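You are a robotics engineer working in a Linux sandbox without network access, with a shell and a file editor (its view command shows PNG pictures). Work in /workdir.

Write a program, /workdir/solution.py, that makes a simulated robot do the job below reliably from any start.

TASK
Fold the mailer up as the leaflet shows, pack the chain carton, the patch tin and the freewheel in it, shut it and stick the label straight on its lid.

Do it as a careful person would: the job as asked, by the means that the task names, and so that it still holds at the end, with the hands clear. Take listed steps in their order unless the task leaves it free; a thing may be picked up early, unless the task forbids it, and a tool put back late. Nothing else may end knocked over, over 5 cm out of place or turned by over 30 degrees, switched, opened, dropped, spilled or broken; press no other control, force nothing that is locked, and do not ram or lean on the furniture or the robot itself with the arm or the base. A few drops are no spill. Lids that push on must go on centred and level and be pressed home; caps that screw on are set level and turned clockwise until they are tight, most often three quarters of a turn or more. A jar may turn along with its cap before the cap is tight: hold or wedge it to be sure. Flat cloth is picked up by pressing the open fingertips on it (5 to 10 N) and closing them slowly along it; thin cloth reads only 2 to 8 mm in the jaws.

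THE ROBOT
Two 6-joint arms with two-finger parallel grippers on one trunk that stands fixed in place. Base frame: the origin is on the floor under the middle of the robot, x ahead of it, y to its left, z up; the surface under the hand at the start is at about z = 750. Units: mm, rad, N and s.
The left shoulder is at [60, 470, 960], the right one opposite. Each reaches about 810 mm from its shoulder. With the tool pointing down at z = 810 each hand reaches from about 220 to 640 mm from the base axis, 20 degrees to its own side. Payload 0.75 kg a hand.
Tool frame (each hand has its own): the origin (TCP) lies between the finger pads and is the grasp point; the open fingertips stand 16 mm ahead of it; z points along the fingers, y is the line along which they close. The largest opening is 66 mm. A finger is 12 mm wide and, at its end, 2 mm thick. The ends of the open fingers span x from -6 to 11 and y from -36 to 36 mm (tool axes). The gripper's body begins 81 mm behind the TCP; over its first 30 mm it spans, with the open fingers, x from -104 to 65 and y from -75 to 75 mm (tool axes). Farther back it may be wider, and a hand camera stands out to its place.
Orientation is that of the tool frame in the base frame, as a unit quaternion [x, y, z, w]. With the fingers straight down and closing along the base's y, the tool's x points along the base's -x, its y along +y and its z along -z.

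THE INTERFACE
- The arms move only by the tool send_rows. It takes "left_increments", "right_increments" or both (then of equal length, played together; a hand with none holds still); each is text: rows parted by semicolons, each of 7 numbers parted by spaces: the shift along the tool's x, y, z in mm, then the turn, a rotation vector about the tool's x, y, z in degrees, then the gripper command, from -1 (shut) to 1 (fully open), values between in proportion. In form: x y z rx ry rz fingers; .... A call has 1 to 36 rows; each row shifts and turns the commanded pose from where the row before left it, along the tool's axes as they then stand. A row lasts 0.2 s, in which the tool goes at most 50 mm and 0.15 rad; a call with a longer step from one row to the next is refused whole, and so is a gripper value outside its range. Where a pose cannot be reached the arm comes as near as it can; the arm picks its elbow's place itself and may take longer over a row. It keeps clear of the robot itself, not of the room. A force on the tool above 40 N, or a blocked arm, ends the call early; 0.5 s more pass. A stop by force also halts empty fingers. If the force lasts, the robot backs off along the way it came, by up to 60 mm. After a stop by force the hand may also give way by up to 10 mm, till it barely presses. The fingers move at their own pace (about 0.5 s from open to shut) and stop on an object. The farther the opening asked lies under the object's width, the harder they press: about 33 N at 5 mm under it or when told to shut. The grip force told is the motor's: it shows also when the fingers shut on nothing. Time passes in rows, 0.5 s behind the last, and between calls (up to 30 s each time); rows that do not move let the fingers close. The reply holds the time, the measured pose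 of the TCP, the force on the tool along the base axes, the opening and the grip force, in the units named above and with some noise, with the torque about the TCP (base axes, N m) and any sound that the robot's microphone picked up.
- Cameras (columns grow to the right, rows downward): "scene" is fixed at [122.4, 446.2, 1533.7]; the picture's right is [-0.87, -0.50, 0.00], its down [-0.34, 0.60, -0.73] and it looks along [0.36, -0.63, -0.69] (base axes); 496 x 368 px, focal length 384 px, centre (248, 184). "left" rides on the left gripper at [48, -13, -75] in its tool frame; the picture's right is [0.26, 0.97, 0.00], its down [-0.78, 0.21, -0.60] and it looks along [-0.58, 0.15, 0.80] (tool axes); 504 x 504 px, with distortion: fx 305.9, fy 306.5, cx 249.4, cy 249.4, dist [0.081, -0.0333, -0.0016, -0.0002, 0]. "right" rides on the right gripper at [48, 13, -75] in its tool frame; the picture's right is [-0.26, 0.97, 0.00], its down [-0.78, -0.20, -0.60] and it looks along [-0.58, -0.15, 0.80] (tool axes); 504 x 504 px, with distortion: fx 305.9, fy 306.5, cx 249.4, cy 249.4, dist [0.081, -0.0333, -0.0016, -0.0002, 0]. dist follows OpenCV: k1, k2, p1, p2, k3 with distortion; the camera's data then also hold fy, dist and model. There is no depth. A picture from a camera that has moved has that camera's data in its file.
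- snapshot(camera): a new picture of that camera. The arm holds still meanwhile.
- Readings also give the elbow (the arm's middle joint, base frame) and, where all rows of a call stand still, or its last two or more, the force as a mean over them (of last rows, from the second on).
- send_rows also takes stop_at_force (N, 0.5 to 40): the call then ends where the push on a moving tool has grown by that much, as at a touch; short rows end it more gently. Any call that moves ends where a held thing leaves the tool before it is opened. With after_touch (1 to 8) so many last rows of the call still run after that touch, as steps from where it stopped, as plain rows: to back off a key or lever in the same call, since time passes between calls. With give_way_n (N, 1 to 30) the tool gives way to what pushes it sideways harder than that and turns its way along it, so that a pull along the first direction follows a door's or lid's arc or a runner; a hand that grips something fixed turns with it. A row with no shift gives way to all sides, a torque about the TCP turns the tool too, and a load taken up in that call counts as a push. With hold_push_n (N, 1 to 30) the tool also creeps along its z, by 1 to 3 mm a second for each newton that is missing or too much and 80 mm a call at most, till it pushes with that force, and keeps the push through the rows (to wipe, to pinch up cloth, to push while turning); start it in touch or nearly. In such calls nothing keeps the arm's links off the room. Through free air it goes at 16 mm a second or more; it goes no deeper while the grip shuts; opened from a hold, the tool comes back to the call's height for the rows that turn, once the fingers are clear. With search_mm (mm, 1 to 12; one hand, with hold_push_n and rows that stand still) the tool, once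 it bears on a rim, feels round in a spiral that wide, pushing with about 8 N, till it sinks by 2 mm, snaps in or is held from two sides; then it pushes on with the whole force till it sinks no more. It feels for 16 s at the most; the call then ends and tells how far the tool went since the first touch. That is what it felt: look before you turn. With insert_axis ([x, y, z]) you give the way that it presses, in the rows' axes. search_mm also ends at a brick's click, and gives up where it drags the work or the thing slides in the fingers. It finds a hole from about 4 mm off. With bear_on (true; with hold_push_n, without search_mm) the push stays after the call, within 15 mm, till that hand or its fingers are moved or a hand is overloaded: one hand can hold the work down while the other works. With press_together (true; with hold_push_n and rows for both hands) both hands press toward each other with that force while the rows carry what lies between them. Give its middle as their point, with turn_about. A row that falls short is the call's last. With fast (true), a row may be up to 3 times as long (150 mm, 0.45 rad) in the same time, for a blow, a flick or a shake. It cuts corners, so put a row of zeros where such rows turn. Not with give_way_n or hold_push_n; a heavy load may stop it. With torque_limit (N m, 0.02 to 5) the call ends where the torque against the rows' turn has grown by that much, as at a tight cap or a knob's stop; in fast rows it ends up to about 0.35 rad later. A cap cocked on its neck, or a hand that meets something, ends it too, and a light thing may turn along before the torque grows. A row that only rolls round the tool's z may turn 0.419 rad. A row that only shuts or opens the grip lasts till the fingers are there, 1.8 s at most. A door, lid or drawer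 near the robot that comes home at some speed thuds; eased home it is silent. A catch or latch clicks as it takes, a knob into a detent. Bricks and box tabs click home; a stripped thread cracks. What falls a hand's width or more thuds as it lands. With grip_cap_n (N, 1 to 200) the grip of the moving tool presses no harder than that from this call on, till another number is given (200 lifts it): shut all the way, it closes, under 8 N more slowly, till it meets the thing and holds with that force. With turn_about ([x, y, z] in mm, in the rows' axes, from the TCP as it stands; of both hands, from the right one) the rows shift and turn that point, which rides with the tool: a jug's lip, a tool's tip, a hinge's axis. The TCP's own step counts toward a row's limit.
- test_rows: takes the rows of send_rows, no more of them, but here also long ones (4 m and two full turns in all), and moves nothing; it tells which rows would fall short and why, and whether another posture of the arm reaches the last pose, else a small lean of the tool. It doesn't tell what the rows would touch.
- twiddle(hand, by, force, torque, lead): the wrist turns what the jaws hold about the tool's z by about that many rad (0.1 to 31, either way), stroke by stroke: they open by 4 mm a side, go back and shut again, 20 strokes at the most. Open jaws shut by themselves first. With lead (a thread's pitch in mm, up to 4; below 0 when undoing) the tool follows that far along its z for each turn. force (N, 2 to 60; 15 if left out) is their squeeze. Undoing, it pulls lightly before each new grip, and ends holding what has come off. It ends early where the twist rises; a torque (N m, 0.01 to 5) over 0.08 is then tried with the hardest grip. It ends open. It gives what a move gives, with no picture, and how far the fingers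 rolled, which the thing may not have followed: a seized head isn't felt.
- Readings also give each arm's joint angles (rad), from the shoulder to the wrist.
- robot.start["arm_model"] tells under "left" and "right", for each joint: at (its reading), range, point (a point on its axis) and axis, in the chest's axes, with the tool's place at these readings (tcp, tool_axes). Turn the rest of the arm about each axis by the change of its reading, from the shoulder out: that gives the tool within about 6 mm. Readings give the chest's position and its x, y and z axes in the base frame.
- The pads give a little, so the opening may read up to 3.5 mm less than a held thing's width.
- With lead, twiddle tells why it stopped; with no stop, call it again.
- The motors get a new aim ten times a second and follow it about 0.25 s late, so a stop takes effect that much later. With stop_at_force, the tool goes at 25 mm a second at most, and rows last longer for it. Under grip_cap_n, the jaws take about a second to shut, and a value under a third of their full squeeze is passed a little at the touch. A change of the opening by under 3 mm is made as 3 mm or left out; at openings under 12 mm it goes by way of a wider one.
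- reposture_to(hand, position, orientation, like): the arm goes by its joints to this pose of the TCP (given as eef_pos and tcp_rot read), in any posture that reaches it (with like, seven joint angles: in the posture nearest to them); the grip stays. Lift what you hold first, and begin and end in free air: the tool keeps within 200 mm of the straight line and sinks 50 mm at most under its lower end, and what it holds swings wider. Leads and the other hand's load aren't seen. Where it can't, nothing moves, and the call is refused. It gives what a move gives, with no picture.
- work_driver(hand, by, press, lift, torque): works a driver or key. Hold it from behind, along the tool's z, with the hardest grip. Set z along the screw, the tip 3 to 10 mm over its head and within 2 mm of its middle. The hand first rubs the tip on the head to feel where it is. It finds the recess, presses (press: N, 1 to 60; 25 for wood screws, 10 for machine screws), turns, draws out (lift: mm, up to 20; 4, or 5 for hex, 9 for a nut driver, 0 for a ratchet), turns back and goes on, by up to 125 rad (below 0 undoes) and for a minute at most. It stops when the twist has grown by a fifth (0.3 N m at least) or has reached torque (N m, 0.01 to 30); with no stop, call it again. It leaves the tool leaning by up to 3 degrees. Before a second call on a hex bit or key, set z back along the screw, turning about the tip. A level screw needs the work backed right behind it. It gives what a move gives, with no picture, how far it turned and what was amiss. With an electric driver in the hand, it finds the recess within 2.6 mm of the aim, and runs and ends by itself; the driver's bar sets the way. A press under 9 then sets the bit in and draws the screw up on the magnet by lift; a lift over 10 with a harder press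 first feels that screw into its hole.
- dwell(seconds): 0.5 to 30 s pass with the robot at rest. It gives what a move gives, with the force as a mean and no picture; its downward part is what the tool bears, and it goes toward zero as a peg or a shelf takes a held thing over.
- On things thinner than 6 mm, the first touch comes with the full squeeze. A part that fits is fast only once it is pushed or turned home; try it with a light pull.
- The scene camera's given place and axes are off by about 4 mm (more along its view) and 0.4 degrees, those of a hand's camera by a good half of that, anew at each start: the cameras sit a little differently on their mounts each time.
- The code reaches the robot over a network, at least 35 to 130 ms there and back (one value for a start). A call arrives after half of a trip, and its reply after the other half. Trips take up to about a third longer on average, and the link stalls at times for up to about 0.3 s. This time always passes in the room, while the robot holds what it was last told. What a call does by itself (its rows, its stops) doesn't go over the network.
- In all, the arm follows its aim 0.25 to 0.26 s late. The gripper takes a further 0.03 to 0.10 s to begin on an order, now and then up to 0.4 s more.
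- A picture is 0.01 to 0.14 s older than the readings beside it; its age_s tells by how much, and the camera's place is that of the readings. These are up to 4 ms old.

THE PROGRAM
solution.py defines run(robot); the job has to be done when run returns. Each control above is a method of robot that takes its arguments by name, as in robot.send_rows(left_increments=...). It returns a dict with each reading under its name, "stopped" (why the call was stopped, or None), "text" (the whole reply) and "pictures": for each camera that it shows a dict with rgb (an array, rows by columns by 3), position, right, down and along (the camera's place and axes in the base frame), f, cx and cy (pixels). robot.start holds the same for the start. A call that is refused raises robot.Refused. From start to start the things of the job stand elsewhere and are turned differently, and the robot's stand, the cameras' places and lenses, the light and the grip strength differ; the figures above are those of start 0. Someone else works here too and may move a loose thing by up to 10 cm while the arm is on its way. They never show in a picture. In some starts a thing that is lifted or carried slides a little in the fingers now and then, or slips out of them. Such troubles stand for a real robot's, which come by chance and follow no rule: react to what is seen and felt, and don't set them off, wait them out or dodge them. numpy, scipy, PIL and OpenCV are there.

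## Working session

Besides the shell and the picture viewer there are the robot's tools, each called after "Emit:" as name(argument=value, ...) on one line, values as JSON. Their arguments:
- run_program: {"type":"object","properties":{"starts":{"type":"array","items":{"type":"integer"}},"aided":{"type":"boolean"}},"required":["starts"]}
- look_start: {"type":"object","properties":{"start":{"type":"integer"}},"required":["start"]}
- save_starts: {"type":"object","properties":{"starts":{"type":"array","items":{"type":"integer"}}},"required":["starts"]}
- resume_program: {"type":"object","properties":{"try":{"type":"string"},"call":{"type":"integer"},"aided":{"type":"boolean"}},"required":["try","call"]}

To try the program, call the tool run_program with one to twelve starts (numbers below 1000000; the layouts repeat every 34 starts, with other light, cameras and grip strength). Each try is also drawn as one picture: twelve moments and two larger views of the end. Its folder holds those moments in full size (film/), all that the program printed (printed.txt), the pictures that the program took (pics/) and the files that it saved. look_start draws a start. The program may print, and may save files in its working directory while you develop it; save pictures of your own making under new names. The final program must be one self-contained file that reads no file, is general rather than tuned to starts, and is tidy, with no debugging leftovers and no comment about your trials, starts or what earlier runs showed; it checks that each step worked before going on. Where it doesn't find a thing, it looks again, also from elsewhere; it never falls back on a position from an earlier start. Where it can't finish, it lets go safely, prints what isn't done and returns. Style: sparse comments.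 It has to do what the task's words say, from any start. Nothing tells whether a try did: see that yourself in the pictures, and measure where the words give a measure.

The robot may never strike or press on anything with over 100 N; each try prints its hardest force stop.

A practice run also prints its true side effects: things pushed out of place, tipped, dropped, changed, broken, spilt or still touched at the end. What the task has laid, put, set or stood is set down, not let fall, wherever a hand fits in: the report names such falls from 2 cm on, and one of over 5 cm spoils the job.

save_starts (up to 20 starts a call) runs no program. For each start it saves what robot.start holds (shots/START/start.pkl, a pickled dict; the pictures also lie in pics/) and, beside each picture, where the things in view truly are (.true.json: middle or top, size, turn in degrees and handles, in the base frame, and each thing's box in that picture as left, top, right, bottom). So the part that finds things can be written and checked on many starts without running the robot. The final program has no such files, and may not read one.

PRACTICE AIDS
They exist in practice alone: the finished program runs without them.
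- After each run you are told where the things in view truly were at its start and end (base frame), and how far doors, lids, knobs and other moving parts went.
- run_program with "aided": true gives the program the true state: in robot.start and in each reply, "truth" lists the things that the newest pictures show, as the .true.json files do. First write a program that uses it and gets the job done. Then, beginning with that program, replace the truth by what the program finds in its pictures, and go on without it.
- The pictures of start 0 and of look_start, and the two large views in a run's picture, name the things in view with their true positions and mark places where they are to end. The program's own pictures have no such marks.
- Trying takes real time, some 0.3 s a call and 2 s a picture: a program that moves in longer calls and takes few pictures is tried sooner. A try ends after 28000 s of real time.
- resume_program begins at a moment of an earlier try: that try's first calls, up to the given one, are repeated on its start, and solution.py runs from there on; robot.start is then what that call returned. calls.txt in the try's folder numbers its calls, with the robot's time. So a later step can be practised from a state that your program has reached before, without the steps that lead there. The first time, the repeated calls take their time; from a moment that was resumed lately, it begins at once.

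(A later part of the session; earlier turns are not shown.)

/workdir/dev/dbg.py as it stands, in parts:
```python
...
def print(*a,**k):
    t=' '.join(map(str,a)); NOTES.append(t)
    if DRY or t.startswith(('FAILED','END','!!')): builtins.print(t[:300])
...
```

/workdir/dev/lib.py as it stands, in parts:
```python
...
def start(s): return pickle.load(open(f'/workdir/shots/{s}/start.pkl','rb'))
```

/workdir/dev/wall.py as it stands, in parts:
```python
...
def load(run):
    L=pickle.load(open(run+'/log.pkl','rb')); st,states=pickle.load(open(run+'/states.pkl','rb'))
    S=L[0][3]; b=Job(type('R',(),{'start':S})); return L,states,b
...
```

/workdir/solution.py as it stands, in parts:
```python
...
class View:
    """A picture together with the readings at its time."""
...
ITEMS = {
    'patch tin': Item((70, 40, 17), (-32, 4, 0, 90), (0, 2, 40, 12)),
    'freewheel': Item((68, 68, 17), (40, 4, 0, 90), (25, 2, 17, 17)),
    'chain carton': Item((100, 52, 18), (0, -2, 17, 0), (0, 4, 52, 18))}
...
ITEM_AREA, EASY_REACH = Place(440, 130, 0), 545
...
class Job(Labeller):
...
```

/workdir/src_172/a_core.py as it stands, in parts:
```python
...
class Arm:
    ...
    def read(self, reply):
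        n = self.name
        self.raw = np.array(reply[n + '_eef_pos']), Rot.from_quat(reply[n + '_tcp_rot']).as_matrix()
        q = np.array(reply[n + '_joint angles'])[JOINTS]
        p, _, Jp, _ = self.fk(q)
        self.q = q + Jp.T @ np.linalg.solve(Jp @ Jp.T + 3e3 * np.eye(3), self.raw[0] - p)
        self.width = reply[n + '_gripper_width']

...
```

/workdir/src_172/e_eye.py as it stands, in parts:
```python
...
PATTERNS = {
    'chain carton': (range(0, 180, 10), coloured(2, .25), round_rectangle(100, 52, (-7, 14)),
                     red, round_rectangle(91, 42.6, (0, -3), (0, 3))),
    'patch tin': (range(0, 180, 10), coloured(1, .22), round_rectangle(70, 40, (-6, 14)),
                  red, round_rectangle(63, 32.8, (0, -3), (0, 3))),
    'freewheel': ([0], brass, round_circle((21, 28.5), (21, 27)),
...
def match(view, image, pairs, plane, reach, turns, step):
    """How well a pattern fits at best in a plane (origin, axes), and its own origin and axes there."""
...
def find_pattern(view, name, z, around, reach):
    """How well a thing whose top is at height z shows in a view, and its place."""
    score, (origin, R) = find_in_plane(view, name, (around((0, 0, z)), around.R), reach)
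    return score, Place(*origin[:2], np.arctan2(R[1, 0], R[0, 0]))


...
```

```bash
cd /workdir && for r in 365 366 367 368 371; do echo $r; awk '{printf "%s", ($4=="dwell"?"D":$4=="snapshot"?"s":$4=="send_rows"?".":"?")} END{print ""}' runs/172_start$r/calls.txt; done; cat src/f_fold.py
```

```text
365
..s.s.s.s..s.s.s.s..s.s...s.s.s.s.s..........s.s...............s.s.s.......s.......s..s.s.s.s.s.s..s.s.s.s.s.s................D..ss...............D..ss................D..ss....D..ss.....D..ss.....D..ss...........D..ss.....D...D........s..........D................s...........ss...s.........D..s.s........D............s....D.....ss..s.s.s.s.s....s............ss.s.s....s............ss.s.s....s...........ss.....s...D....s.......s......s..............D..ss.............ss..s.s......ss.ss...s.s....s...s................ss.s
366
..s.s.s.s..s.s.s.s..s.s...s.s.s.s.s..........s.s...........s.s.s.......s.......s..s.s.s.s.s.s..s.s.s.s.s.s................D..ss...............D..ss................D..ss....D..ss.....D..ss.....D..ss...........D..ss.....D...D........s..........D................s.........D..s.s........D............s....D.....ss..s.s.s.s.s....s............ss.s.s....s............ss.s.s....s...........ss.....s...D....s.......s......s.............D..ss.............ss..s..s....s..s................ss.s
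367
..s.s.s.s..s.s.s.s..s...s.s.s.s.s...............s.s.s.......s.......s.......s..s.s.s.s.s.s..s.s.s.s.s.s................D..ss...............D..ss................D..ss....D..ss.....D..ss.....D..ss...........D..ss.....D...D........s.s...........D................s.........D..s.......D............s....D.....ss..s.s.s.s.s....s............ss.s.s....s............ss.s.s....s...........ss.....s...D....s.......s......s.............D..ss.............ss..s.s....s...s................ss.s
368
..s.s.s.s..s.s.s.s..s...s.s.s.s.s..........s.s...........s.s.s.......s.......s..s.s.s.s.s.s..s.s.s.s.s.s................D..ss...............D..ss...............ss.ss.................D..ss....D..ss.............ss.....D..ss.....D..ss...........D..ss.....D...D........s..........D................s.........D..s.s............ss...s.......D............s....D.....ss..s.s.s.s.s....s............ss.s.s....s............ss.s.s....s...........ss.....s...D....s.......s......s.............D..ss.............ss.............ss.............ss..s..s....s..s................ss.s
371
..s.s.s.s..s.s.s.s..s.s...s.s.s.s.s..........s.s...........s.s.s.......s.......s..s.s.s.s.s.s..s.s.s.s.s.s................D..ss...............D..ss................D..ss....D..ss.ss......D..ss.....D..ss...........D..ss.....D...D........s..........D................s.........D..s.......D............s...........ss...s....D.....ss..s.s.s.s.s....s............ss.s.s....s............ss.s.s....s...........ss.....s...D....s.......s......s.............D..ss.............ss..s.s..s....s..s................ss.s


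HAND = {-1: 'left', 1: 'right'}
FRONT, BACK = -1, 1
# Joint angles from which the hand cameras look at the table
PARK = .35, 0, 1.7, 0, 1.45, .35
STAND_BY, SECOND_VIEW = (.28, .24, 1.89, .67, 1.34, -1.15), (.59, -.12, 1.96, .72, 1.21, 0)
FIRST_VIEWS = {
    'left': ((.79, .12, 1.96, .93, 1.02, .01), (.78, .78, .78, .32, 1.78, -.96),
             (1.14, .32, 1.78, -1.17, .69, -.86), (1.14, .51, 1.28, .17, 1.23, 1.03)),
    'right': ((.03, -.11, 2.16, .83, 1.47, .01), (1.17, .47, 1.31, -.73, 1.7, -.91),
              (1.18, .59, .99, 0, 1.37, 1.77), (.05, 0, 2.17, 1.24, .71, 1.88))}
CLOSE_VIEWS = ((.15, .33, 2.05, 1.28, .89, 2.06), (.81, .79, .95, .11, 1.36, 2.78), (1.43, .33, 1.72, -.66, .69, 2.82),
               (1.42, .43, 1.68, -.86, 1.61, -.43), (.55, .63, 1.69, 1.15, 1.1, -.43))


class Folder(Bot):
    """Strokes on the mailer. Side s is 1 for the right and -1 for the left; u counts outwards on that side."""

    def __init__(self, robot):
        super().__init__(robot)
        self.box, self.folds, self.back_upright = None, dict.fromkeys(PANELS, 0.0), None
        self.squeezed, self.rolled = {1: False, -1: False}, {1: False, -1: False}

    def at(self, s, u, v, z):
        return self.box((s * u, v, z))

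    def towards(self, s, u, v, z):
        return self.box.R @ vec(s * u, v, z)

    def tool(self, s, out, back, roll):
        """Fingers down and closing along u, rolled about the vertical, the wrist leaning outwards and backwards."""
        return self.box.R @ expm(np.radians(vec(-back, s * out, 0))) @ rot(EZ, s * roll) @ frame(-EZ, -EX)

    def finger(self, s, u, v, z, R, opening, which=1):
        """The hand's pose that puts the tip of its outer (1) or inner (-1) finger at a point."""
        across = R[:, 1] * np.sign(R[:, 1] @ self.towards(s, which, 0, 0))
        return self.at(s, u, v, z) - across * opening / 2, R, opening

    def do(self, s, way, speed=5, rest=0, cap=None):
        self.move(speed, rest=rest, options=cap and {'grip_cap_n': cap}, **{HAND[s]: way})

    def reach(self, s, pose, height, avoid=None):
        self.hop(height, avoid, **{HAND[s]: pose})

    def stand_by(self, *sides, height=150):
        self.hop(height, **{HAND[s]: (*self.arms[HAND[s]].true(vec(*STAND_BY))[:2], 66) for s in sides})

    def sense(self, *sides, height=150, loose=(), doubt=False, guesses=()):
        """Look where the mailer is and how far its loose parts stand up. The unexpected gets a look from elsewhere."""
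        loose = [*loose] + [name for name, is_loose in (
            ('back', self.folds['back'] and not self.rolled[1]), ('lid', self.folds['back']),
            ('flap', self.folds['back'] and self.folds['lid'] < 80)) if is_loose]
        self.stand_by(*sides, height=height)
        views = [self.look(HAND[s]) for s in sides]
        place, folds, score = fit = track(views, self.box, self.folds, loose, 12)
        if doubt or score < .14 or any(abs(folds[name] - self.folds[name]) > 12 for name in loose):
            self.swing(**{HAND[s]: [SECOND_VIEW] for s in sides})
            views += [self.look(HAND[s]) for s in sides]
            self.swing(**{HAND[s]: [STAND_BY] for s in sides})
            place, folds, score = fit = track(views, self.box, self.folds, loose, 12)
        fits = [fit, track(views, self.box, self.folds, loose, 114)] if score < .14 else [fit]
        fits += [track(views, self.box, {**self.folds, **guess}, (), 60) for guess in guesses]
        place, folds, score = max(fits, key=lambda fit: fit[2])
        self.score, self.views = score, len(views)
        if score < .09:
            raise Failed('the mailer is not to be seen')
        self.box, self.folds = place, folds
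        return views

    def check(self, name, least, *sides, height=150, also=()):
        expected = self.folds
        for doubt in (False, True):
            self.folds = expected
            views = self.sense(*sides, height=height, loose=(name, *also), doubt=doubt)
            if self.folds[name] >= least:
                return views
        raise Failed('the %s has sprung back' % name)

    def advantage(self, views, folds):
        """How much better other folds fit the views than those that were found."""
        edges = [Edges(view) for view in views]
        return outline_score(edges, self.box, folds) - outline_score(edges, self.box, self.folds)

    def pinches(self, s):
        return 1.2 < self.arms[HAND[s]].width < 14

    def check_pinch(self, s):
        if not self.pinches(s):
            raise Failed('the card is not between the fingers')

    def leaning(self, s, p):
        """Fingers pointing away from the shoulder as far as it takes to reach a point on the table."""
        out = (p - self.arms[HAND[s]].points[0]) * [1, 1, 0]
        tilt = np.interp(np.linalg.norm(out), (540, 620, 700, 750), (12, 28, 47, 58))
        return frame(unit(out) * sind(tilt) - EZ * cosd(tilt), np.cross(EZ, out))

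    def from_shoulder(self, s, p):
        return np.linalg.norm(p[..., :2] - self.arms[HAND[s]].points[0, :2], axis=-1)

    def hold(self, s, u, v, lean, z=5, push=15):
        """Press the card to the table with the shut fingers."""
        p, arm = self.at(s, u, v, z), self.arms[HAND[s]]
        distance = np.linalg.norm(arm.aim[0] - p)
        if distance > 8 or not arm.push.any():
            height = 25 if distance < 90 else 150 if self.folds['right outer'] else 110
            self.reach(s, (p + 12 * EZ, self.tool(s, *lean), 0), height)
            self.do(s, [(p,), pushing(-push * EZ)], 8)

    def pry(self, s, u, v, radius, lift, roll, lean):
        """Lift an edge off the table: the outer finger closes on it with a light, steady push and rises."""
        def pose(z, out=0):
            R = self.tool(s, 8.5 + lean * max(z, 0) / lift, 0, roll)
            return self.finger(s, u + out - radius + np.sqrt(radius ** 2 - z ** 2), v, z + level, R, 58)[:2]

        def stuck():
            return arm.width > 57.5 and (pose(-1)[0] - arm.pose[0]) @ inwards + (arm.width - 58) / 2 > 4.5

        arm, inwards, level = self.arms[HAND[s]], self.towards(s, -1, 0, 0), 0
        self.do(s, [(*pose(8, 8), 58, 0 * EZ), pose(-1, 8), pushing(-4 * EZ)], 6)
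        level = max(arm.pose[0][2] - arm.aim[0][2] - 2, 0)
        with suppress(Failed):
            self.do(s, [(*pose(-1), 0, 4 * inwards - 3 * EZ)], 3, rest=4, cap=4)
        self.note('closed')
        # A finger that sticks on the table is eased till it slides to the edge, and set down there
        for z in (0, 1, 2) if stuck() else ():
            self.do(s, [(*pose(z), 0, 4 * inwards - 3 * EZ)], 3, rest=3, cap=4)
            self.note('eased')
            if not stuck():
                self.do(s, [pose(-1)], 1, rest=2)
                self.note('eased')
                break
        self.do(s, [pushing(4 * inwards)] + [pose(z) for z in (0, 1, 2, 3, 4, 5.5, 7, 9, *range(11, lift + 1, 3))], 5)
        self.note('pried')

    def stand_up(self, s, u, v, radius, lift, roll, grip):
        """Stand a flat panel upright by its outer edge and pinch it."""
        def beside(z):
            return self.finger(s, u + 8, v, z, self.tool(s, 8.5, 0, roll), 58)

        self.reach(s, beside(12), 80)
        self.pry(s, u, v, radius, lift, roll, 0)
        for _ in range(3):
            self.do(s, [(*beside(lift - 3), 0 * EZ)], 8)
            self.pry(s, u, v, radius, lift, roll, 9)
            p, R, _ = self.finger(s, u - .58 * radius, v, lift, self.tool(s, 16, 0, roll), 40)
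            self.do(s, [(p, R, None, 0 * EZ), grip], 4, rest=4)
            self.note('stood')
            if self.arms[HAND[s]].width < 25:
                self.do(s, [jaws(9), PAUSE, jaws(0)], rest=4, cap=200)
                if self.arms[HAND[s]].width > 1.2:
                    return
            self.do(s, [(self.at(s, u - 25, v, 75), None, 58), beside(70)], 15)
        raise Failed('the card does not come up')

    def stand_ear(self, s, end, lean):
        R = self.tool(s, 0, lean, 180)
        grip = self.on_ear(s, end, 0, 90, R)
        ear = self.folds[HAND[s] + (' back ear' if end == BACK else ' front ear')]
        if ear < 55:
            return self.stand_up(s, 142.5, end * 84, 52, 23, 165, grip)
        p = self.on_ear(s, end, 0, ear, R)[0]
        self.reach(s, (p + 45 * EZ, R, 50), 90)
        self.do(s, [(p,), (*grip, 0)], 8, rest=4)
        self.check_pinch(s)

    def fold_back_ear(self, s):
        self.hold(-s, 0, 82, (30, 13, -115))
        self.stand_ear(s, BACK, 0)
        self.hold(-s, 47, 20, (32, -1, -119))
        tips = (93, 32, 2), (80, 30, 5), (66, 22, 8), (57, 14, 8), (54, 8, 8)
        way = [self.finger(s, u, 84, z, self.tool(s, out, 0, 180), 36) for u, z, out in tips]
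        self.do(s, way + [pushing(-6 * EZ)], 7)
        self.wait(6)
        self.note('pressed')
        self.do(s, [(*way[3], 0 * EZ), way[2], way[1], self.finger(s, 110, 84, 45, self.tool(s, 0, 0, 180), 66)], 15)
        self.folds[HAND[s] + ' back ear'] = 102
        self.check(HAND[s] + ' back ear', 82, 1, -1, height=100)

    def on_ear(self, s, end, wall, ear, R, r=26, l=41):
        """The hand's place for a pinch r from the wall's crease and l from the ear's."""
        n = l * sind(ear)
        v, z = 56.5 + r * cosd(wall) - n * sind(wall), 1.3 + r * sind(wall) + n * cosd(wall)
        return self.at(s, 90 + l * cosd(ear), end * v, z) + 5 * R[:, 2], R

    def raise_front(self):
        """Swing the front wall up by its pinched ear, pushing down past halfway, and open the ear again."""
        self.hold(1, 20, -76, (35, 12, -112))
        self.stand_ear(-1, FRONT, -20)
        self.hold(1, 30, -25, (35, 10, -125))
        way = []
        for wall in range(10, 91, 10):
            R = self.tool(-1, 0, np.interp(wall, (0, 45, 60, 90), (-20, 25, 25, 0)), 180)
            up = np.interp(wall, (10, 25, 40, 60, 90), (2, 1, -2, -8, -10))
            inwards = np.interp(wall, (10, 40, 60, 90), (1, 4, 3, 0))
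            way.append((*self.on_ear(-1, FRONT, wall, 90, R), 0, self.towards(-1, 0, inwards, up)))
        self.do(-1, way, 5)
        self.note('raise')
        self.do(-1, [(*self.on_ear(-1, FRONT, 90, ear, self.tool(-1, 0, 0, ear + 90)), 0, -9 * max(sind(ear), 0) * EZ)
                     for ear in range(75, -46, -15)], 8)
        self.wait(2)
        self.do(-1, [jaws(50)], rest=2)
        self.folds.update({'front': 50, 'left front ear': -8})
        self.check('front', 33, 1, -1, height=120, also=['left front ear'])

    def overfold_front(self):
        """Card springs back, so the wall is held well past upright for a while."""
        def pose(wall, off=0):
            if wall < 90:
                v, z = -63 * cosd(wall) - np.interp(wall, (55, 90), (20, 3)), 63 * sind(wall) - 26
            else:
                v, z = -43 * cosd(wall) - 3 * sind(wall), 1.3 + 43 * sind(wall) - 3 * cosd(wall)
            lean = (np.interp(wall, (60, 97), x) for x in ((23, 31), (19, 12), (5, -89)))
            return self.at(-1, -9, v - 56.5 - off, z), self.tool(-1, *lean), 0

        self.hold(1, 55, 26, (25, 0, -85))
        start = np.clip(self.folds['front'], 48, 70)
        self.reach(-1, pose(start, 16), 100)
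        angles = np.linspace(start, 156, 13)
        self.do(-1, [(*pose(a), self.towards(-1, 0, sind(a), cosd(a)) * a / 30) for a in angles], 6)
        self.wait(15)
        self.note('over')
        self.do(-1, [(*pose(a), 0 * EZ) for a in (139, 122, 105, 97)] + [(pose(70)[0],)], 10)
        self.folds.update({'front': 90, 'left front ear': -12, 'right front ear': -24})
        self.check('front', 70, 1, -1, height=120, also=['left front ear', 'right front ear'])

    def fold_front_ear(self, s):
        def pose(ear):
            return self.on_ear(s, FRONT, 89, ear, self.tool(s, 0, 0, max(ear, -12) - 90), 38, 38)

        name = HAND[s] + ' front ear'
        self.hold(-s, 66, 23, (31, 7, -82))
        poses = [pose(ear) for ear in np.linspace(self.folds[name], 163, 12)]
        self.reach(s, (*poses[0], 46), 90)
        self.do(s, [jaws(0)], rest=4)
        self.check_pinch(s)
        self.do(s, poses[1:], 8)
        self.wait(10)
        self.note('ear over')
        self.do(s, [pose(ear) for ear in (148, 133, 118, 104)] + [jaws(36)], 12, rest=1)
        self.folds[name] = 92
        self.check(name, 72, 1, -1, height=120, also=['front', HAND[-s] + ' front ear'])

    def about_back(self, pose, angle):
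        crease, Q = self.at(1, 0, 56.5, 1.3), rot(self.box.R[:, 0], angle)
        return crease + Q @ (pose[0] - crease), Q @ pose[1]

    def raise_back(self):
        """Turn the back wall up by its left ear, in several grips, as the wrist has room for 45 degrees at a time.
        The last grip keeps clear of the front ear."""
        wall = min(self.folds['back'], 85)
        most = np.interp(self.from_shoulder(-1, self.at(-1, 90, 85, 0)), (520, 553, 585), (60, 41, 26))
        for i, (ear, r, l) in enumerate(((76, 39, 39), (76, 37, 39), (88, 41, 32))[np.searchsorted((12, 22), wall):]):
            R = rot(self.towards(-1, 0, -1, 0), 90 - ear) @ self.tool(-1, 0, min(15 + wall, most), 180)
            p, R = grip = self.about_back((self.on_ear(-1, BACK, 0, ear, R, r, l)[0], R), wall)
            p = p + self.towards(-1, -1, 0, 0) * l * sind(self.folds['left back ear'] - ear) / 2
            turn = min(47, 87 - wall)
            if not i:
                self.reach(-1, (p - 25 * R[:, 2], R, 44), 80 + wall)
            self.do(-1, [(p, R, 44, 0 * EZ), (*grip, 0)], 8, rest=4)
            self.note('pinched')
            self.check_pinch(-1)
            self.do(-1, [(*self.about_back(grip, a), 0, -3 * EZ) for a in np.linspace(0, turn, 7)[1:]], 5, rest=1)
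            self.note('turned')
            if ear < 80:
                self.wait(8)
                self.do(-1, [(*self.about_back(grip, 35), 0, 0 * EZ), jaws(44)], 8, rest=2)
                wall = self.folds['back'] = (wall + 34) / 2
                self.folds['left back ear'] = 84
                self.note('free')
        R = self.about_back(grip, min(turn, np.interp(self.box.origin[0], (315, 340), (34, 47))))[1]
        self.back_upright = self.about_back(grip, 92 - wall)[0], R
        self.press_back()

    def press_back(self):
        """Press the back wall on to its stop, just past upright. A light grip lets the ear turn between the fingers."""
        self.do(-1, [PAUSE, PAUSE, (*self.back_upright, None, -20 * EZ)], 4, rest=3, cap=16)
        self.do(-1, [PAUSE], cap=200)
        self.note('stop')

    def ease_back(self, angle):
        """Let the back wall off its stop. An arm that sags has to be sent higher."""
        arm = self.arms['left']
        seated = arm.pose
        p, R = self.about_back(seated, -angle)
        for lift in (0, 3, 6, 9):
            self.do(-1, [(p + lift * EZ, R, None, -8 * EZ)], rest=2)
            self.note('eased')
            if arm.pose[0][2] - seated[0][2] > angle / 5:
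                break
        self.folds['back'] = 92 - angle

    def lift_side(self, s):
        """Kink a side so that its edge stays off the table, get a finger under it between its tabs, and swing it up."""
        def tip(angle, r, out, back=0):
            v = np.interp(r, (100, 119), (-15, -4))
            return self.finger(s, 93.3 + r * cosd(angle), v, r * sind(angle), self.tool(s, out, back, 0), 58)

        outer, top, inner = (HAND[s] + ' ' + name for name in ('outer', 'top', 'inner'))
        if self.rolled[-s]:
            self.steady_by_side(-s)
        else:
            self.hold(-s, 66, 23, (31, 7, -82))
        self.reach(s, tip(5, 139, 8.5), 80 + 2 * self.folds[outer])
        if self.folds[outer] + self.folds[inner] < 9:
            self.pry(s, 224.3, -4, 66, 44, 0, 0)
            self.do(s, [(*tip(17, 136, 10), 0 * EZ)], 7, cap=200)
        self.do(s, [tip(6, 138, 24), tip(1.2, 134, 30)], 7)
        self.note('side')
        swing = (1.2, 125, 30), (4, 122, 30), (11, 121, 30), (25, 121, 32), (45, 121, 32), (60, 119, 32)
        self.do(s, [tip(*x) for x in swing], 5)
        self.note('swung')
        # A fingertip that slid down the raised card would drag it along, so the card is let down first
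        under = (45, 121, 34), (29, 121, 42), (19, 100, 44), (12, 76, 44), (11, 58, 44), (25, 57, 40, -4)
        self.do(s, [tip(*x) for x in under], 7)
        self.note('under')
        way = [tip(*x) for x in ((40, 57, 32, -8), (60, 58, 30, -12), (80, 58, 22, -21), (99, 58, 16, -24))]
        self.do(s, way, 5)
        self.note('side')
        self.wait(4)
        self.do(s, way[-2:-4:-1] + [tip(48, 85, 32, -5), tip(42, 145, 34), (self.at(s, 195, -20, 150), None, 66)], 12)
        self.folds.update({outer: 48, top: 3, inner: 5})
        views = self.check(outer, 22, *[s] if self.rolled[-s] else [s, -s])
        flat = {**self.folds, outer: 0, top: 0, inner: 0}
        if self.advantage(views, flat) > 0:
            self.folds = flat
            raise Failed('the side still lies flat')

    def inner_finger(self, s, tips):
        return [self.finger(s, u, -2, z, self.tool(s, out, -12, 180), w, -1) for u, z, out, w in tips]

    def upright_side(self, s):
        tips = (218, 50), (193, 70), (166, 93), (138, 106), (112, 104), (99, 90)
        way = self.inner_finger(s, [(u, z, 10, 56) for u, z in tips])
        self.reach(s, way[0], 150)
        self.do(s, way[1:], 7)
        self.note('upright')

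    def push_side(self, s, *steps):
        """Steps of the inner fingertip: (u, z, push inwards, push downwards)."""
        poses = self.inner_finger(s, [(u, z, 12, 56) for u, z, _, _ in steps])
        self.do(s, [(*pose, self.towards(s, -step[2], 0, -step[3])) for pose, step in zip(poses, steps)], 3)
        self.note('curl')

    def curl_side(self, s):
        """Bend the wall's top over by a level push. Dragged downwards, the weaker crease beyond would give instead."""
        self.do(s, self.inner_finger(s, [(109, 90, 12, 56), (107, 85, 12, 56)]), 4, rest=1)
        self.push_side(s, (92, 84, 7, 0), (86, 83, 10, 0), (81, 80, 10, 1), (77, 74, 7, 4))

    def finish_curl(self, s):
        """A finger that lags is stuck on the unbent wall, and goes again a little further in."""
        arm = self.arms[HAND[s]]
        inside, beside = self.inner_finger(s, [(68, 52, 10, 56), (90, 74, 12, 56)])
        for _ in range(3):
            self.push_side(s, (72, 67, 7, 5), (69, 59, 5, 6))
            if arm.pose[0][2] - arm.aim[0][2] < 8:
                self.do(s, [(*inside, self.towards(s, -2, 0, -4))], 4, rest=1)
                self.note('inside')
                if np.linalg.norm(arm.pose[0] - arm.aim[0]) < 10:
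                    return
            self.do(s, [(*beside, 0 * EZ)], 5)
            self.box = Place(*self.at(s, -3, 0, 0)[:2], self.box.xyt[2])
            self.curl_side(s)
        raise Failed('the top of the side does not bend')

    def regain_side(self, s):
        """A rolled wall that was let go springs half open: push it upright and bring the inner finger down on it."""
        tips = ((150, 44, 22, 64), (134, 40, 22, 62), (120, 46, 22, 54), (106, 51, 22, 48), (94, 52, 20, 42),
                (94, 52, 8, 40), (95, 42, 4, 40))
        way = [self.finger(s, u, -2, z, self.tool(s, out, -12, 170), w) for u, z, out, w in tips]
        self.reach(s, way[0], 150)
        self.do(s, way[1:], 4)
        self.note('regained')

    def roll_side(self, s):
        way = self.inner_finger(s, [(63, 40, 6, 54), (62, 28, 3, 50), (66, 18, 0, 40)])
        self.do(s, [(*way[0], 0 * EZ)], 4)
        self.wait(6)
        self.note('curl')
        self.do(s, way[1:], 6)
        squeeze = (84, 17, 30), (85, 18, 22), (87, 19, 14)
        self.do(s, [(self.at(s, u, -4, z), None, w) for u, z, w in squeeze], 1.2, rest=2)
        self.squeezed[s] = True
        for name, angle in ('outer', 90), ('top', 72), ('inner', 108), ('front ear', 90), ('back ear', 90):
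            self.folds[HAND[s] + ' ' + name] = angle
        self.note('squeezed')

    def pinch_foot(self, s, z):
        """The inner wall's tabs slide along the floor only while the fingers don't bear down on it."""
        arm = self.arms[HAND[s]]
        slack = max(arm.width - 12, 0)
        self.do(s, [(self.at(s, 88 - slack / 2, -4, z + 6), None, 24 + slack, 0 * EZ), PAUSE,
                    (self.at(s, 88 - slack / 2, -4, z),), (self.at(s, 88, -4, z), None, 0)], rest=5, cap=200)
        self.note('low')
        for lift in (3, 6, 9):
            if arm.width > 12:
                self.do(s, [(self.at(s, 88, -4, z + lift),)], rest=2)
                self.note('low')

    def click_tabs(self, s):
        """Pinch the rolled wall's foot over the slots, stroke it down with a light grip, and press it home."""
        for grip in (15, 20, 12, 17):
            self.pinch_foot(s, 14)
            self.pinch_foot(s, 10)
            if not self.pinches(s):
                return self.do(s, [jaws(50), PAUSE, (self.at(s, 80, -4, 100),)], 12)
            self.do(s, [jaws(15), PAUSE, (self.at(s, 88, -4, 36),)], rest=1)
            self.do(s, [jaws(0)], rest=7, cap=grip)
            with suppress(Failed):
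                self.do(s, [(self.at(s, 88, -4, 18), None, None, -20 * EZ)], 2, rest=1)
            self.note('push')
            if self.locked(s):
                break
        self.do(s, [EASE, jaws(24), PAUSE, (self.at(s, 89, -4, 80),), jaws(0), PAUSE, PAUSE], 12, cap=200)
        self.do(s, [(self.at(s, 88, -4, 68),)], 4)
        with suppress(Failed):
            self.do(s, [pushing(-31 * EZ)], rest=3)
        self.note('push')
        self.do(s, [EASE, (self.at(s, 89, -4, 80),), jaws(24), PAUSE], 12)

    def lock_side(self, s):
        for _ in range(3):
            if self.squeezed[s]:
                self.regain_side(s)
            self.roll_side(s)
            self.click_tabs(s)
            if self.locked(s):
                return
        raise Failed('the tabs do not click')

    def locked(self, s):
        """Two clicks tell that both tabs of a side are home."""
        if self.clicks > 1:
            self.rolled[s] = True
            h = HAND[s]
            self.folds.update({'front': 90, 'back': 90, h + ' outer': 90, h + ' top': 86, h + ' inner': 94})
        return self.rolled[s]

    def hold_side(self, s, height=150, push=8):
        self.reach(s, (self.at(s, 90, -30, 80), self.tool(s, 0, -15, 180), 30), height)
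        self.do(s, [(self.at(s, 90, -20, 38),), jaws(0), PAUSE, PAUSE, PAUSE, pushing(-push * EZ)], 12)
        self.check_pinch(s)

    def steady_by_side(self, s):
        if self.arms[HAND[s]].opening:
            self.hold_side(s)
            self.sense(-s)

    def free_side(self, s):
        self.do(s, [EASE, jaws(30), PAUSE, (self.at(s, 90, -32, 85),)], 12)

    def roll_right_side(self):
        """The back wall has to be held up till the rolled side locks its ear."""
        if self.locked(1):
            return
        held = self.folds['back'] < 50
        if held:
            self.hold(1, 45, 4, (15, -15, 177))
        self.raise_back()
        self.ease_back(5)
        if held:
            self.do(1, [EASE, (self.at(1, 52, 3, 50),), (self.at(1, 100, -16, 135),)], 15)
        before = self.box
        self.check('back', 65, 1, also=['right outer'])
        # The pinched ear keeps the mailer from sliding sideways
        self.box = Place(*before(before.local(self.box.origin) * EY)[:2], self.box.xyt[2])
        if self.squeezed[1]:
            self.press_back()
            self.ease_back(2)
        else:
            self.upright_side(1)
            self.press_back()
            self.curl_side(1)
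            self.ease_back(3)
            self.finish_curl(1)
        self.lock_side(1)
        self.hold_side(1, 80)
        self.do(-1, [EASE, jaws(30)], rest=3)
        p, R = self.arms['left'].aim
        self.do(-1, [(p - 50 * R[:, 2],), (self.at(-1, 130, -25, 100),)], 15)
        self.sense(-1)

    def roll_left_side(self):
        if self.locked(-1):
            return
        self.steady_by_side(1)
        if not self.squeezed[-1]:
            self.upright_side(-1)
            self.curl_side(-1)
            self.finish_curl(-1)
        self.lock_side(-1)
        self.sense(-1)

    def wait(self, seconds):
        """Hold on for a time. A jolt slackens the hands, so their push is taken up again."""
        holds = {h: [(arm.goal, arm.opening, arm.push)] * 3 for h, arm in self.arms.items()}
        for _ in range(3):
            began = self.reply['clock']
            self.update(self.robot.dwell(seconds=max(seconds, .5)))
            if not self.reply['stopped']:
                return
            seconds -= self.reply['clock'] - began - .5
            for arm in self.arms.values():
                arm.settle()
            self.play(holds)
        raise Failed('the hands cannot keep their hold')

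    def note(self, tag):
        pass
```

```bash
cd /workdir && cat src/i_label.py; sed -n 462,502p runs/172_start365/calls.txt | tr '\n' ';'; echo; ls runs/172_start365/pics | grep png | tail -22 | tr '\n' ' '; echo; sed -n 140,182p runs/172_start368/calls.txt | tr '\n' ';'; echo; ls runs/172_start368/pics | grep png | awk -F_ '$1>120 && $1<200' | tr '\n' ' '
```

```text
FEEDER, LID = 75, 63.5
HAND_CORNERS = np.array([c for box in (*BULK, ((-35, -40, -310), (30, 40, -215))) for c in product(*np.transpose(box))])
LABEL_VIEWS = (.22, -.39, 2.1, -.27, .7, 2.87), (.79, -.07, 1.43, .26, 1.9, 1.43)
# A pinch on the label's free end: the fingertips' place on the label, and the fingers' angle to its length
Pinch = namedtuple('Pinch', 'along across slant', defaults=(-33, 0, 0))


def label_goal(box):
    return Place(*box((20, 1, 0))[:2], box.xyt[2] + np.pi / 2)


def label_grip(place, pinch, pitch, x, z):
    return place((pinch.along + x, pinch.across, z)), place.R @ rot(EY, pitch) @ rot(EZ, pinch.slant) @ frame(EX, EZ)


def peeling(place, pinch, pitch):
    """Steep fingers start deep, so as not to shove the label, and lift its end before they shut, clear of the glue."""
    steep = np.interp(pitch, (37, 61), (0, 1))
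    steps = (6 * steep, 2 - 4 * steep), (2.5 * steep, 2 + 5.5 * steep), (4, 21), (18, 45), (30, 85)
    way = [label_grip(place, pinch, pitch, x, FEEDER + z) for x, z in steps]
    return [(way[0][0] - 40 * way[0][1][:, 2], way[0][1])] + way


def showing(goal, pinch, pitch):
    return [label_grip(goal, pinch, pitch, 0, z) for z in (150, 165)]


def laying(goal, pinch, pitch):
    """The label's far end touches first and the hand comes down round it. The last two poses draw the fingers out."""
    r = 42.5 - pinch.along
    arc = (pitch + 5, 0), (30, 1), (18, 2), (4, 1)
    way = [(r - (r - slack) * cosd(a), (r - slack) * sind(a)) for a, slack in arc]
    out = [(-55 - pinch.along, 6), (-58 - pinch.along, 36)]
    return [label_grip(goal, pinch, pitch, x, LID + z) for x, z in [(0, 86.5), *way, *out]]


class Labeller(Packer):
    def __init__(self, robot):
        super().__init__(robot)
        self.wall = self.label_home = self.label_pinch = self.label_way = None
        self.label_laid = False

    def find_label(self):
        """The label's place on the feeder; its x axis points away from the free end."""
        views, found = [], []
        for q in LABEL_VIEWS:
            self.swing(right=[q])
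            views.append(self.look('right'))
            found.append(find_pattern(views[-1], 'label', FEEDER, Place(450, -470, 0), 240))
            score, place = max(found, key=lambda f: f[0])
            if score > 1.6:
                break
        if score < 1.2:
            raise Failed('the label is not to be seen')
        self.label_home = place
        self.wall = table_end(views[:1], np.arange(220, 600, 3), np.arange(-380, -820, -3))
        return place

    def awkwardness(self, way):
        """How badly a way suits the right arm: its wrist should be bent, not upside down, and off the wall."""
        room = min((p + HAND_CORNERS @ R.T)[:, 1].min() for p, R in way) - self.wall
        if min(room, *(gap(p, R, TRUNK_EDGE) for p, R in way)) < 10:
            return np.inf
        arm = self.arms['right']
        q = [arm.posture(*way[0])]
        for pose in way[1:] if q[0] is not None else ():
            x, miss = arm.ik(*pose, q[-1])
            q += [x] * bool(miss < 1 and arm.margin(x) > 0)
        if len(q) < len(way):
            return np.inf
        q = np.array(q)
        strain = np.r_[.45 - q[:, 4].min(), 4 * (q[:, 1].max() - 1.08),
                       np.abs(q[:, [3, 5]]).max(0) - (2.3, 2.8), np.ptp(q, axis=0).max() - .8]
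        return 100 * np.maximum(strain, 0).sum() + 2 * max(30 - room, 0)

    def best_pitch(self, way, place, pinch, liked=35):
        return min((self.awkwardness(way(place, pinch, a)) + abs(a - liked), a) for a in range(25, 62, 3))

    def best_pinch(self, place, box):
        """The awkwardness of the best pinch for bringing the label to the box, that pinch, and the pitch to peel at."""
        options = []
        for pinch in (Pinch(slant=a) for a in range(-50, 51, 10)):
            cost, pitch = self.best_pitch(peeling, place, pinch)
            if cost < np.inf:
                likely = [Pinch(slant=pinch.slant + error) for error in (-5, 5)]
                cost += sum(min(self.best_pitch(laying, label_goal(box), x)[0], 300) for x in likely)
            options.append((cost + abs(pinch.slant - 10) / 3, pinch, pitch))
        self.note('grip %s' % (min(options),))
        return min(options)

    def label_spot(self):
        spots = {turn: Place(386, -24, np.radians(turn - 90)) for turn in (0, 8, 16)}
        return spots[min(spots, key=lambda turn: self.best_pinch(self.label_home, spots[turn])[0] + turn)]

    def peel_label(self):
        self.stand_by(1, height=190)
        place = self.find_label()
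        cost, pinch, pitch = self.best_pinch(place, self.box)
        if cost == np.inf:
            raise Failed('the label is out of reach')
        way = peeling(place, pinch, pitch)
        self.reach(1, (*way[0], np.interp(pitch, (37, 61), (30, 44))), 160)
        view = self.look('right')
        found = [find_pattern(view, 'label', FEEDER + z, place, 24) for z in range(-8, 9, 2)]
        score, seen = max(found, key=lambda f: f[0] - np.linalg.norm(f[1].origin - place.origin) / 25)
        self.note('close %.2f %s' % (score, (seen.xyt - place.xyt) * [1, 1, 57.3]))
        if score < .8 or np.linalg.norm(seen.origin - place.origin) > 8:
            raise Failed('the label is no longer where it was')
        self.do(1, way[1:2], 8, rest=1)
        self.do(1, [jaws(26), PAUSE, (*way[2], 13), PAUSE, PAUSE, jaws(0)], 1.3, rest=4)
        self.note('pinch')
        self.label_pinch, self.label_way = pinch, way
        self.do(1, way[3:], 5, rest=1)

    def return_label(self):
        self.reach(1, (*self.label_way[-1], 0), 160)
        self.do(1, self.label_way[-2:1:-1] + [jaws(14), PAUSE, PAUSE, self.label_way[0]], 5)
        self.label_pinch = None

    def held_label(self):
        """Show the label to the other hand's camera, to see how it really lies in the fingers."""
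        goal, pinch = label_goal(self.box), self.label_pinch
        self.reach(1, (*showing(goal, pinch, self.best_pitch(showing, goal, pinch, 30)[1])[0], 0), 160)
        tip, R = self.arms['right'].pose
        for along in (vec(-.15, -.45, -.88), vec(-.3, -.6, -.74)):
            pose = self.aim_camera('left', tip + goal.R @ vec(30, 0, -20), goal.R @ along, 200, goal.R @ EY)
            self.reach(-1, (*pose, 66), 200)
            view, found = self.look('left'), []
            for sag in range(-4, 17, 2):
                axes = R @ (rot(EY, -sag) @ rot(EZ, pinch.slant) @ frame(EX, EZ)).T
                found.append(find_in_plane(view, 'label', (tip - axes @ vec(pinch.along, pinch.across, 0), axes), 24))
            score, (origin, axes) = max(found, key=lambda f: f[0])
            self.note('held %.2f %s' % (score, np.argmax([f[0] for f in found])))
            if score > .9:
                return Pinch(*((tip - origin) @ axes)[:2], np.degrees(np.arcsin(R[:, 2] @ axes[:, 1])))
        self.label_pinch = None
        raise Failed('the label is not in the fingers')

    def lay_label(self, pinch):
        goal = label_goal(self.box)
        way = laying(goal, pinch, self.best_pitch(laying, goal, pinch)[1])
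        self.reach(1, (*way[0], 0), 140)
        self.go(15, right=[(way[1][0] + 10 * EZ,)])
        self.do(1, way[1:3], 3)
        self.label_pinch, self.label_laid = None, True
        self.do(1, way[3:5], 3, rest=1)
        self.note('laid')
        self.reach(-1, (self.at(1, 20, 22, 80), self.tool(-1, 40, 12, 94), 0), 120)
        self.do(-1, [(self.at(1, 20, 22, LID),), pushing(-9 * EZ)], 8, rest=1)
        self.do(1, [jaws(12), PAUSE, PAUSE, way[5], PAUSE, PAUSE, way[6]], 4)
        self.note('out')
        self.stand_by(1)
        self.do(-1, [EASE, (self.at(1, 20, 22, 76),)], 10)

    def press_label(self):
        height = LID + 12 if self.arms['left'].opening == 0 else 120
        self.reach(-1, (self.at(1, -2, 36, LID + 12), self.tool(-1, 40, 12, 94), 0), height)
        way = []
        for u, v in grid((-2, 20, 42), (36, 12, -12, -36)).reshape(-1, 2):
            over = self.at(1, u, v, LID + 10),
            way += [over, (self.at(1, u, v, LID),), pushing(-6 * EZ), PAUSE, EASE, over]
        self.do(-1, way, 8)

    def stick_label(self):
        if not self.label_laid:
            if not self.label_pinch:
                self.peel_label()
                self.sense(-1)
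            self.lay_label(self.held_label())
        self.press_label()
        self.sense(1, -1)

    def inspect_label(self):
        goal = label_goal(self.box)
        for h, q in product(HANDS, (STAND_BY, SECOND_VIEW)):
            self.swing(**{h: [q]})
            score, seen = find_pattern(self.look(h), 'label', LID, goal, 45)
            turn = (np.degrees(seen.xyt[2] - goal.xyt[2]) + 45) % 90 - 45
            self.note('label %.2f %s %.1f' % (score, seen.origin - goal.origin, turn))
            if score > .85:
                if abs(turn) > 6:
                    raise Failed('the label is askew')
                return
        raise Failed('the label is not on the lid')
462 1259.7 s send_rows;463 1261.3 s send_rows;464 1263.6 s send_rows;465 1266.0 s send_rows;466 1272.0 s send_rows;467 1273.6 s send_rows;468 1273.7 s snapshot;469 1273.7 s snapshot;470 1276.3 s send_rows;471 1282.7 s send_rows;472 1282.8 s snapshot;473 1290.2 s send_rows;474 1290.2 s snapshot;475 1292.4 s send_rows;476 1294.3 s send_rows;477 1296.7 s send_rows;478 1298.9 s send_rows;479 1304.1 s send_rows;480 1305.7 s send_rows;481 1305.7 s snapshot;482 1305.8 s snapshot;483 1308.5 s send_rows;484 1308.5 s snapshot;485 1308.6 s snapshot;486 1310.6 s send_rows;487 1313.9 s send_rows;488 1320.3 s send_rows;489 1320.3 s snapshot;490 1327.7 s send_rows;491 1327.8 s snapshot;492 1329.9 s send_rows;493 1332.8 s send_rows;494 1337.4 s send_rows;495 1339.0 s send_rows;496 1339.1 s snapshot;497 1347.3 s send_rows;498 1350.6 s send_rows;499 1356.2 s send_rows;500 1356.3 s snapshot;501 1358.4 s send_rows;502 1359.8 s send_rows;
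458_left.png 464_left.png 474_left.png 482_right.png 489_right.png 508_right.png 509_left.png 524_right.png 525_left.png 528_right.png 530_right.png 537_right.png 538_left.png 540_right.png 541_left.png 545_right.png 547_right.png 552_left.png 557_left.png 575_right.png 576_left.png 578_left.png 
140 353.9 s send_rows;141 360.5 s dwell;142 362.4 s send_rows;143 369.9 s send_rows;144 370.0 s snapshot;145 370.2 s snapshot;146 377.7 s send_rows;147 379.7 s send_rows;148 384.4 s send_rows;149 386.1 s send_rows;150 388.1 s send_rows;151 391.8 s send_rows;152 392.8 s send_rows;153 394.6 s send_rows;154 396.7 s send_rows;155 400.8 s send_rows;156 402.4 s send_rows;157 405.6 s send_rows;158 408.1 s send_rows;159 414.6 s send_rows;160 416.3 s send_rows;161 416.4 s snapshot;162 416.6 s snapshot;163 420.7 s send_rows;164 420.8 s snapshot;165 420.9 s snapshot;166 423.0 s send_rows;167 433.8 s send_rows;168 435.8 s send_rows;169 440.5 s send_rows;170 442.1 s send_rows;171 444.2 s send_rows;172 448.2 s send_rows;173 449.2 s send_rows;174 451.1 s send_rows;175 453.1 s send_rows;176 457.0 s send_rows;177 460.5 s send_rows;178 463.8 s send_rows;179 466.5 s send_rows;180 468.5 s send_rows;181 472.8 s send_rows;182 479.1 s send_rows;
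122_right.png 124_right.png 127_right.png 129_right.png 131_right.png 155_right.png 156_left.png 178_right.png 179_left.png 197_right.png 198_left.png 
```

```bash
cd /workdir && sed -n 1,226p src/a_core.py | grep -n "def \|^class \|^[A-Z_]* *=" | head -60; grep -n "def gap" -B8 -A12 src/*.py | cut -d- -f3- ; cat dev/e48.py; sed -n 30,46p src/e_eye.py
cat > tmp/t369.py <<'E'
import json,numpy as np
from PIL import Image
exec(open('solution.py').read())
for n in ('066','069','071','073'):
    pic=json.load(open(f'runs/172_start369/pics/{n}_left.json')); pic['rgb']=np.array(Image.open(f'runs/172_start369/pics/{n}_left.png').convert('RGB')).astype(float)
    v=View(pic)
    for name in ITEMS:
        print(n,name,[(z,round(float(s),2),*p.xyt[:2].astype(int).tolist()) for z in (17,25,30,35) for s,p in [find_pattern(v,name,z,ITEM_AREA,300)]])
E
python tmp/t369.py
```

```text
14:TABLE = 750.0
15:HANDS = ('left', 'right')
16:SIDE = {'left': -1, 'right': 1}
17:JOINTS = [0, 1, 3, 4, 5, 6]
21:class Failed(Exception):
25:class OutOfReach(Failed):
29:def vec(*v):
33:def unit(v):
38:def sind(deg):
42:def cosd(deg):
46:def expm(w):
55:def logm(R):
59:def rot(axis, deg):
63:def frame(z, y):
69:def cross(a, b):
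73:TIP = vec(4.7, 0, 16)
75:BULK = np.array([((-25, -76, -117), (21, 76, -90)), ((-120, -23, -157), (-70, 23, -110)),
77:TRUNK_EDGE = np.array([(x, y, z) for x, z in ((178, 838), (178, 808), (148, 838)) for y in range(-600, 600, 12)], float)
80:def gap(p, R, points):
86:class Arm:
90:    def __init__(self, name, start):
106:    def settle(self):
112:    def stall(self):
117:    def fk(self, q):
127:    def true(self, q):
131:    def ik(self, p, R, q):
143:    def posture(self, p, R):
154:    def margin(self, q):
158:    def read(self, reply):
167:    def pose(self):
171:    def aim(self):
174:    def friction(self, q):
180:    def trim(self, gain):
186:    def row(self, q, opening, push):
201:def camera_pose(pic):
206:def project(pic, X, pose):
218:def sample(img, px):
225:def nudge(pose, x):

TIP = vec(4.7, 0, 16)
# The gripper's bulk behind its fingertips, as boxes in the tool's axes
BULK = np.array([((-25, -76, -117), (21, 76, -90)), ((-120, -23, -157), (-70, 23, -110)),
                 ((-80, -38, -215), (30, 38, -117)), ((20, -28, -112), (64, 28, -88))], float)
TRUNK_EDGE = np.array([(x, y, z) for x, z in ((178, 838), (178, 808), (148, 838)) for y in range(-600, 600, 12)], float)


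src/a_core.py:80:def gap(p, R, points):
    """The least distance of points from the bulk of a hand at a pose."""
    local = ((points - p) @ R)[:, None]
    return np.linalg.norm(local - np.clip(local, BULK[:, 0], BULK[:, 1]), axis=2).min()


class Arm:
    """Kinematics of one arm. Poses are those of the point between the fingertips."""
    STIFFNESS = vec(150, 320, 330, 50, 115, 30) * 1000

    def __init__(self, name, start):
        self.name = name
        m = start['arm_model'][name]
QUIET=()
@guarded
def run(b,robot,V):
    b.fold()
    b.fill()
    b.close()
    b.label()

def white(logs):
    return 2.5 * logs[..., 2]


def bright(logs):
    return 2 * logs[..., 0]


def red(logs):
    return logs[..., 0]


# name: turns to try, then for finding and for fitting: what stands out, and pairs of points where it does and doesn't
PATTERNS = {
    'chain carton': (range(0, 180, 10), coloured(2, .25), round_rectangle(100, 52, (-7, 14)),
                     red, round_rectangle(91, 42.6, (0, -3), (0, 3))),
066 patch tin [(17, 0.0, 140, -170), (25, 0.0, 140, -170), (30, 0.0, 140, -170), (35, 0.0, 140, -170)]
066 freewheel [(17, 0.0, 416, 196), (25, 0.0, 416, 196), (30, 0.0, 419, 193), (35, 0.0, 419, 193)]
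066 chain carton [(17, 0.0, 500, 178), (25, 0.0, 491, 184), (30, 0.0, 434, 145), (35, 0.0, 491, 184)]
069 patch tin [(17, 1.43, 331, 316), (25, 1.37, 331, 311), (30, 1.29, 332, 309), (35, 1.18, 332, 308)]
069 freewheel [(17, 1.32, 449, 177), (25, 1.4, 446, 176), (30, 1.55, 445, 176), (35, 1.56, 443, 175)]
069 chain carton [(17, 1.14, 494, 166), (25, 1.06, 494, 167), (30, 1.03, 492, 167), (35, 1.0, 489, 167)]
071 patch tin [(17, 1.33, 334, 307), (25, 1.34, 335, 307), (30, 1.32, 335, 308), (35, 1.28, 335, 308)]
071 freewheel [(17, 0.0, 518, 100), (25, 0.0, 515, 106), (30, 0.0, 515, 109), (35, 0.0, 512, 112)]
071 chain carton [(17, 1.12, 506, 154), (25, 1.19, 503, 157), (30, 1.2, 501, 159), (35, 1.17, 498, 161)]
073 patch tin [(17, 0.0, 140, -170), (25, 0.0, 140, -170), (30, 0.0, 140, -170), (35, 0.0, 140, -170)]
073 freewheel [(17, 0.0, 377, 175), (25, 0.0, 374, 178), (30, 0.0, 371, 178), (35, 0.0, 368, 178)]
073 chain carton [(17, 0.0, 140, -170), (25, 0.0, 140, -170), (30, 0.0, 140, -170), (35, 0.0, 140, -170)]
```

Emit:
save_starts(starts=[369,365])

```text
shots/369: start.pkl, pics/000_scene.true.json, pics/000_right.true.json, pics/000_left.true.json
shots/365: start.pkl, pics/000_scene.true.json, pics/000_right.true.json, pics/000_left.true.json
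```

```bash
cd /workdir && sed -n 44,54p src/e_eye.py; cat > tmp/t369.py <<'E'
import json,pickle,numpy as np
from PIL import Image
exec(open('solution.py').read())
class R: start=pickle.load(open('shots/369/start.pkl','rb'))
b=Job(R); print(b.arms['left'].balance)
for n in ('033','036','038','069','071'):
    pic=json.load(open(f'runs/172_start369/pics/{n}_left.json')); pic['rgb']=np.array(Image.open(f'runs/172_start369/pics/{n}_left.png').convert('RGB'))*b.arms['left'].balance
    v=View(pic)
    for name in ITEMS:
        turns, coarse, outline, fine, lines = PATTERNS[name]
        o=[]
        for z in (17,25,30,35):
            s,pl=match(v,coarse(v.logs),outline,(ITEM_AREA((0,0,z)),ITEM_AREA.R),300,turns,3)
            f,pl=match(v, fine(v.logs), lines, pl, 10, np.arange(-12, 13) if turns[1:] else [0], .7)
            o.append((z,round(float(s),2),round(float(f),2),*pl[0][:2].astype(int).tolist()))
        print(n,name,o)
E
python tmp/t369.py
```

```text
PATTERNS = {
    'chain carton': (range(0, 180, 10), coloured(2, .25), round_rectangle(100, 52, (-7, 14)),
                     red, round_rectangle(91, 42.6, (0, -3), (0, 3))),
    'patch tin': (range(0, 180, 10), coloured(1, .22), round_rectangle(70, 40, (-6, 14)),
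                  red, round_rectangle(63, 32.8, (0, -3), (0, 3))),
    'freewheel': ([0], brass, round_circle((21, 28.5), (21, 27)),
                  brass, round_circle((23, 26.5), (19.5, 16))),
    'label': (range(-80, 91, 10), white, round_rectangle(85, 60, (-4, 6)),
              bright, round_rectangle(85, 60, (-1.5, 1.5)))}


[0.88501497 0.89274287 0.88466691]
033 patch tin [(17, 0.0, 0.0, 130, -160), (25, 0.0, 0.0, 137, -163), (30, 0.0, 0.0, 136, -178), (35, 0.0, 0.0, 142, -173)]
033 freewheel [(17, 0.76, 0.95, 270, 161), (25, 0.85, 0.95, 275, 161), (30, 0.86, 0.95, 278, 161), (35, 0.85, 0.92, 281, 161)]
033 chain carton [(17, 0.29, 0.1, 440, 128), (25, 0.3, 0.16, 505, 177), (30, 0.3, 0.16, 505, 177), (35, 0.29, 0.09, 440, 128)]
036 patch tin [(17, 0.99, 0.43, 330, 315), (25, 0.96, 0.37, 331, 312), (30, 0.94, 0.33, 331, 310), (35, 0.88, 0.3, 332, 307)]
036 freewheel [(17, 0.98, 1.0, 263, 157), (25, 1.0, 1.0, 265, 156), (30, 1.0, 1.0, 266, 156), (35, 0.99, 1.0, 266, 156)]
036 chain carton [(17, 1.0, 0.34, 495, 167), (25, 1.0, 0.31, 494, 167), (30, 1.0, 0.28, 491, 167), (35, 1.0, 0.22, 489, 167)]
038 patch tin [(17, 1.0, 0.32, 335, 307), (25, 1.0, 0.35, 335, 307), (30, 0.99, 0.32, 335, 307), (35, 0.98, 0.3, 335, 308)]
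038 freewheel [(17, 0.79, 0.88, 266, 141), (25, 0.85, 0.93, 268, 145), (30, 0.91, 0.94, 269, 148), (35, 0.89, 0.95, 269, 150)]
038 chain carton [(17, 1.0, 0.27, 506, 153), (25, 1.0, 0.35, 503, 157), (30, 1.0, 0.35, 501, 159), (35, 1.0, 0.32, 499, 161)]
069 patch tin [(17, 0.99, 0.44, 330, 315), (25, 1.0, 0.37, 331, 311), (30, 0.95, 0.34, 332, 309), (35, 0.89, 0.29, 332, 308)]
069 freewheel [(17, 0.52, 0.8, 449, 177), (25, 0.57, 0.82, 446, 176), (30, 0.73, 0.82, 445, 176), (35, 0.75, 0.8, 443, 175)]
069 chain carton [(17, 0.83, 0.31, 494, 166), (25, 0.8, 0.26, 494, 167), (30, 0.81, 0.22, 492, 167), (35, 0.83, 0.17, 489, 167)]
071 patch tin [(17, 1.0, 0.33, 334, 307), (25, 1.0, 0.34, 335, 307), (30, 0.99, 0.32, 334, 308), (35, 0.98, 0.29, 335, 308)]
071 freewheel [(17, 0.39, 0.12, 520, 101), (25, 0.38, 0.12, 517, 106), (30, 0.39, 0.12, 516, 109), (35, 0.37, 0.12, 514, 112)]
071 chain carton [(17, 0.87, 0.24, 507, 153), (25, 0.89, 0.31, 503, 157), (30, 0.89, 0.31, 501, 159), (35, 0.87, 0.29, 498, 161)]
```

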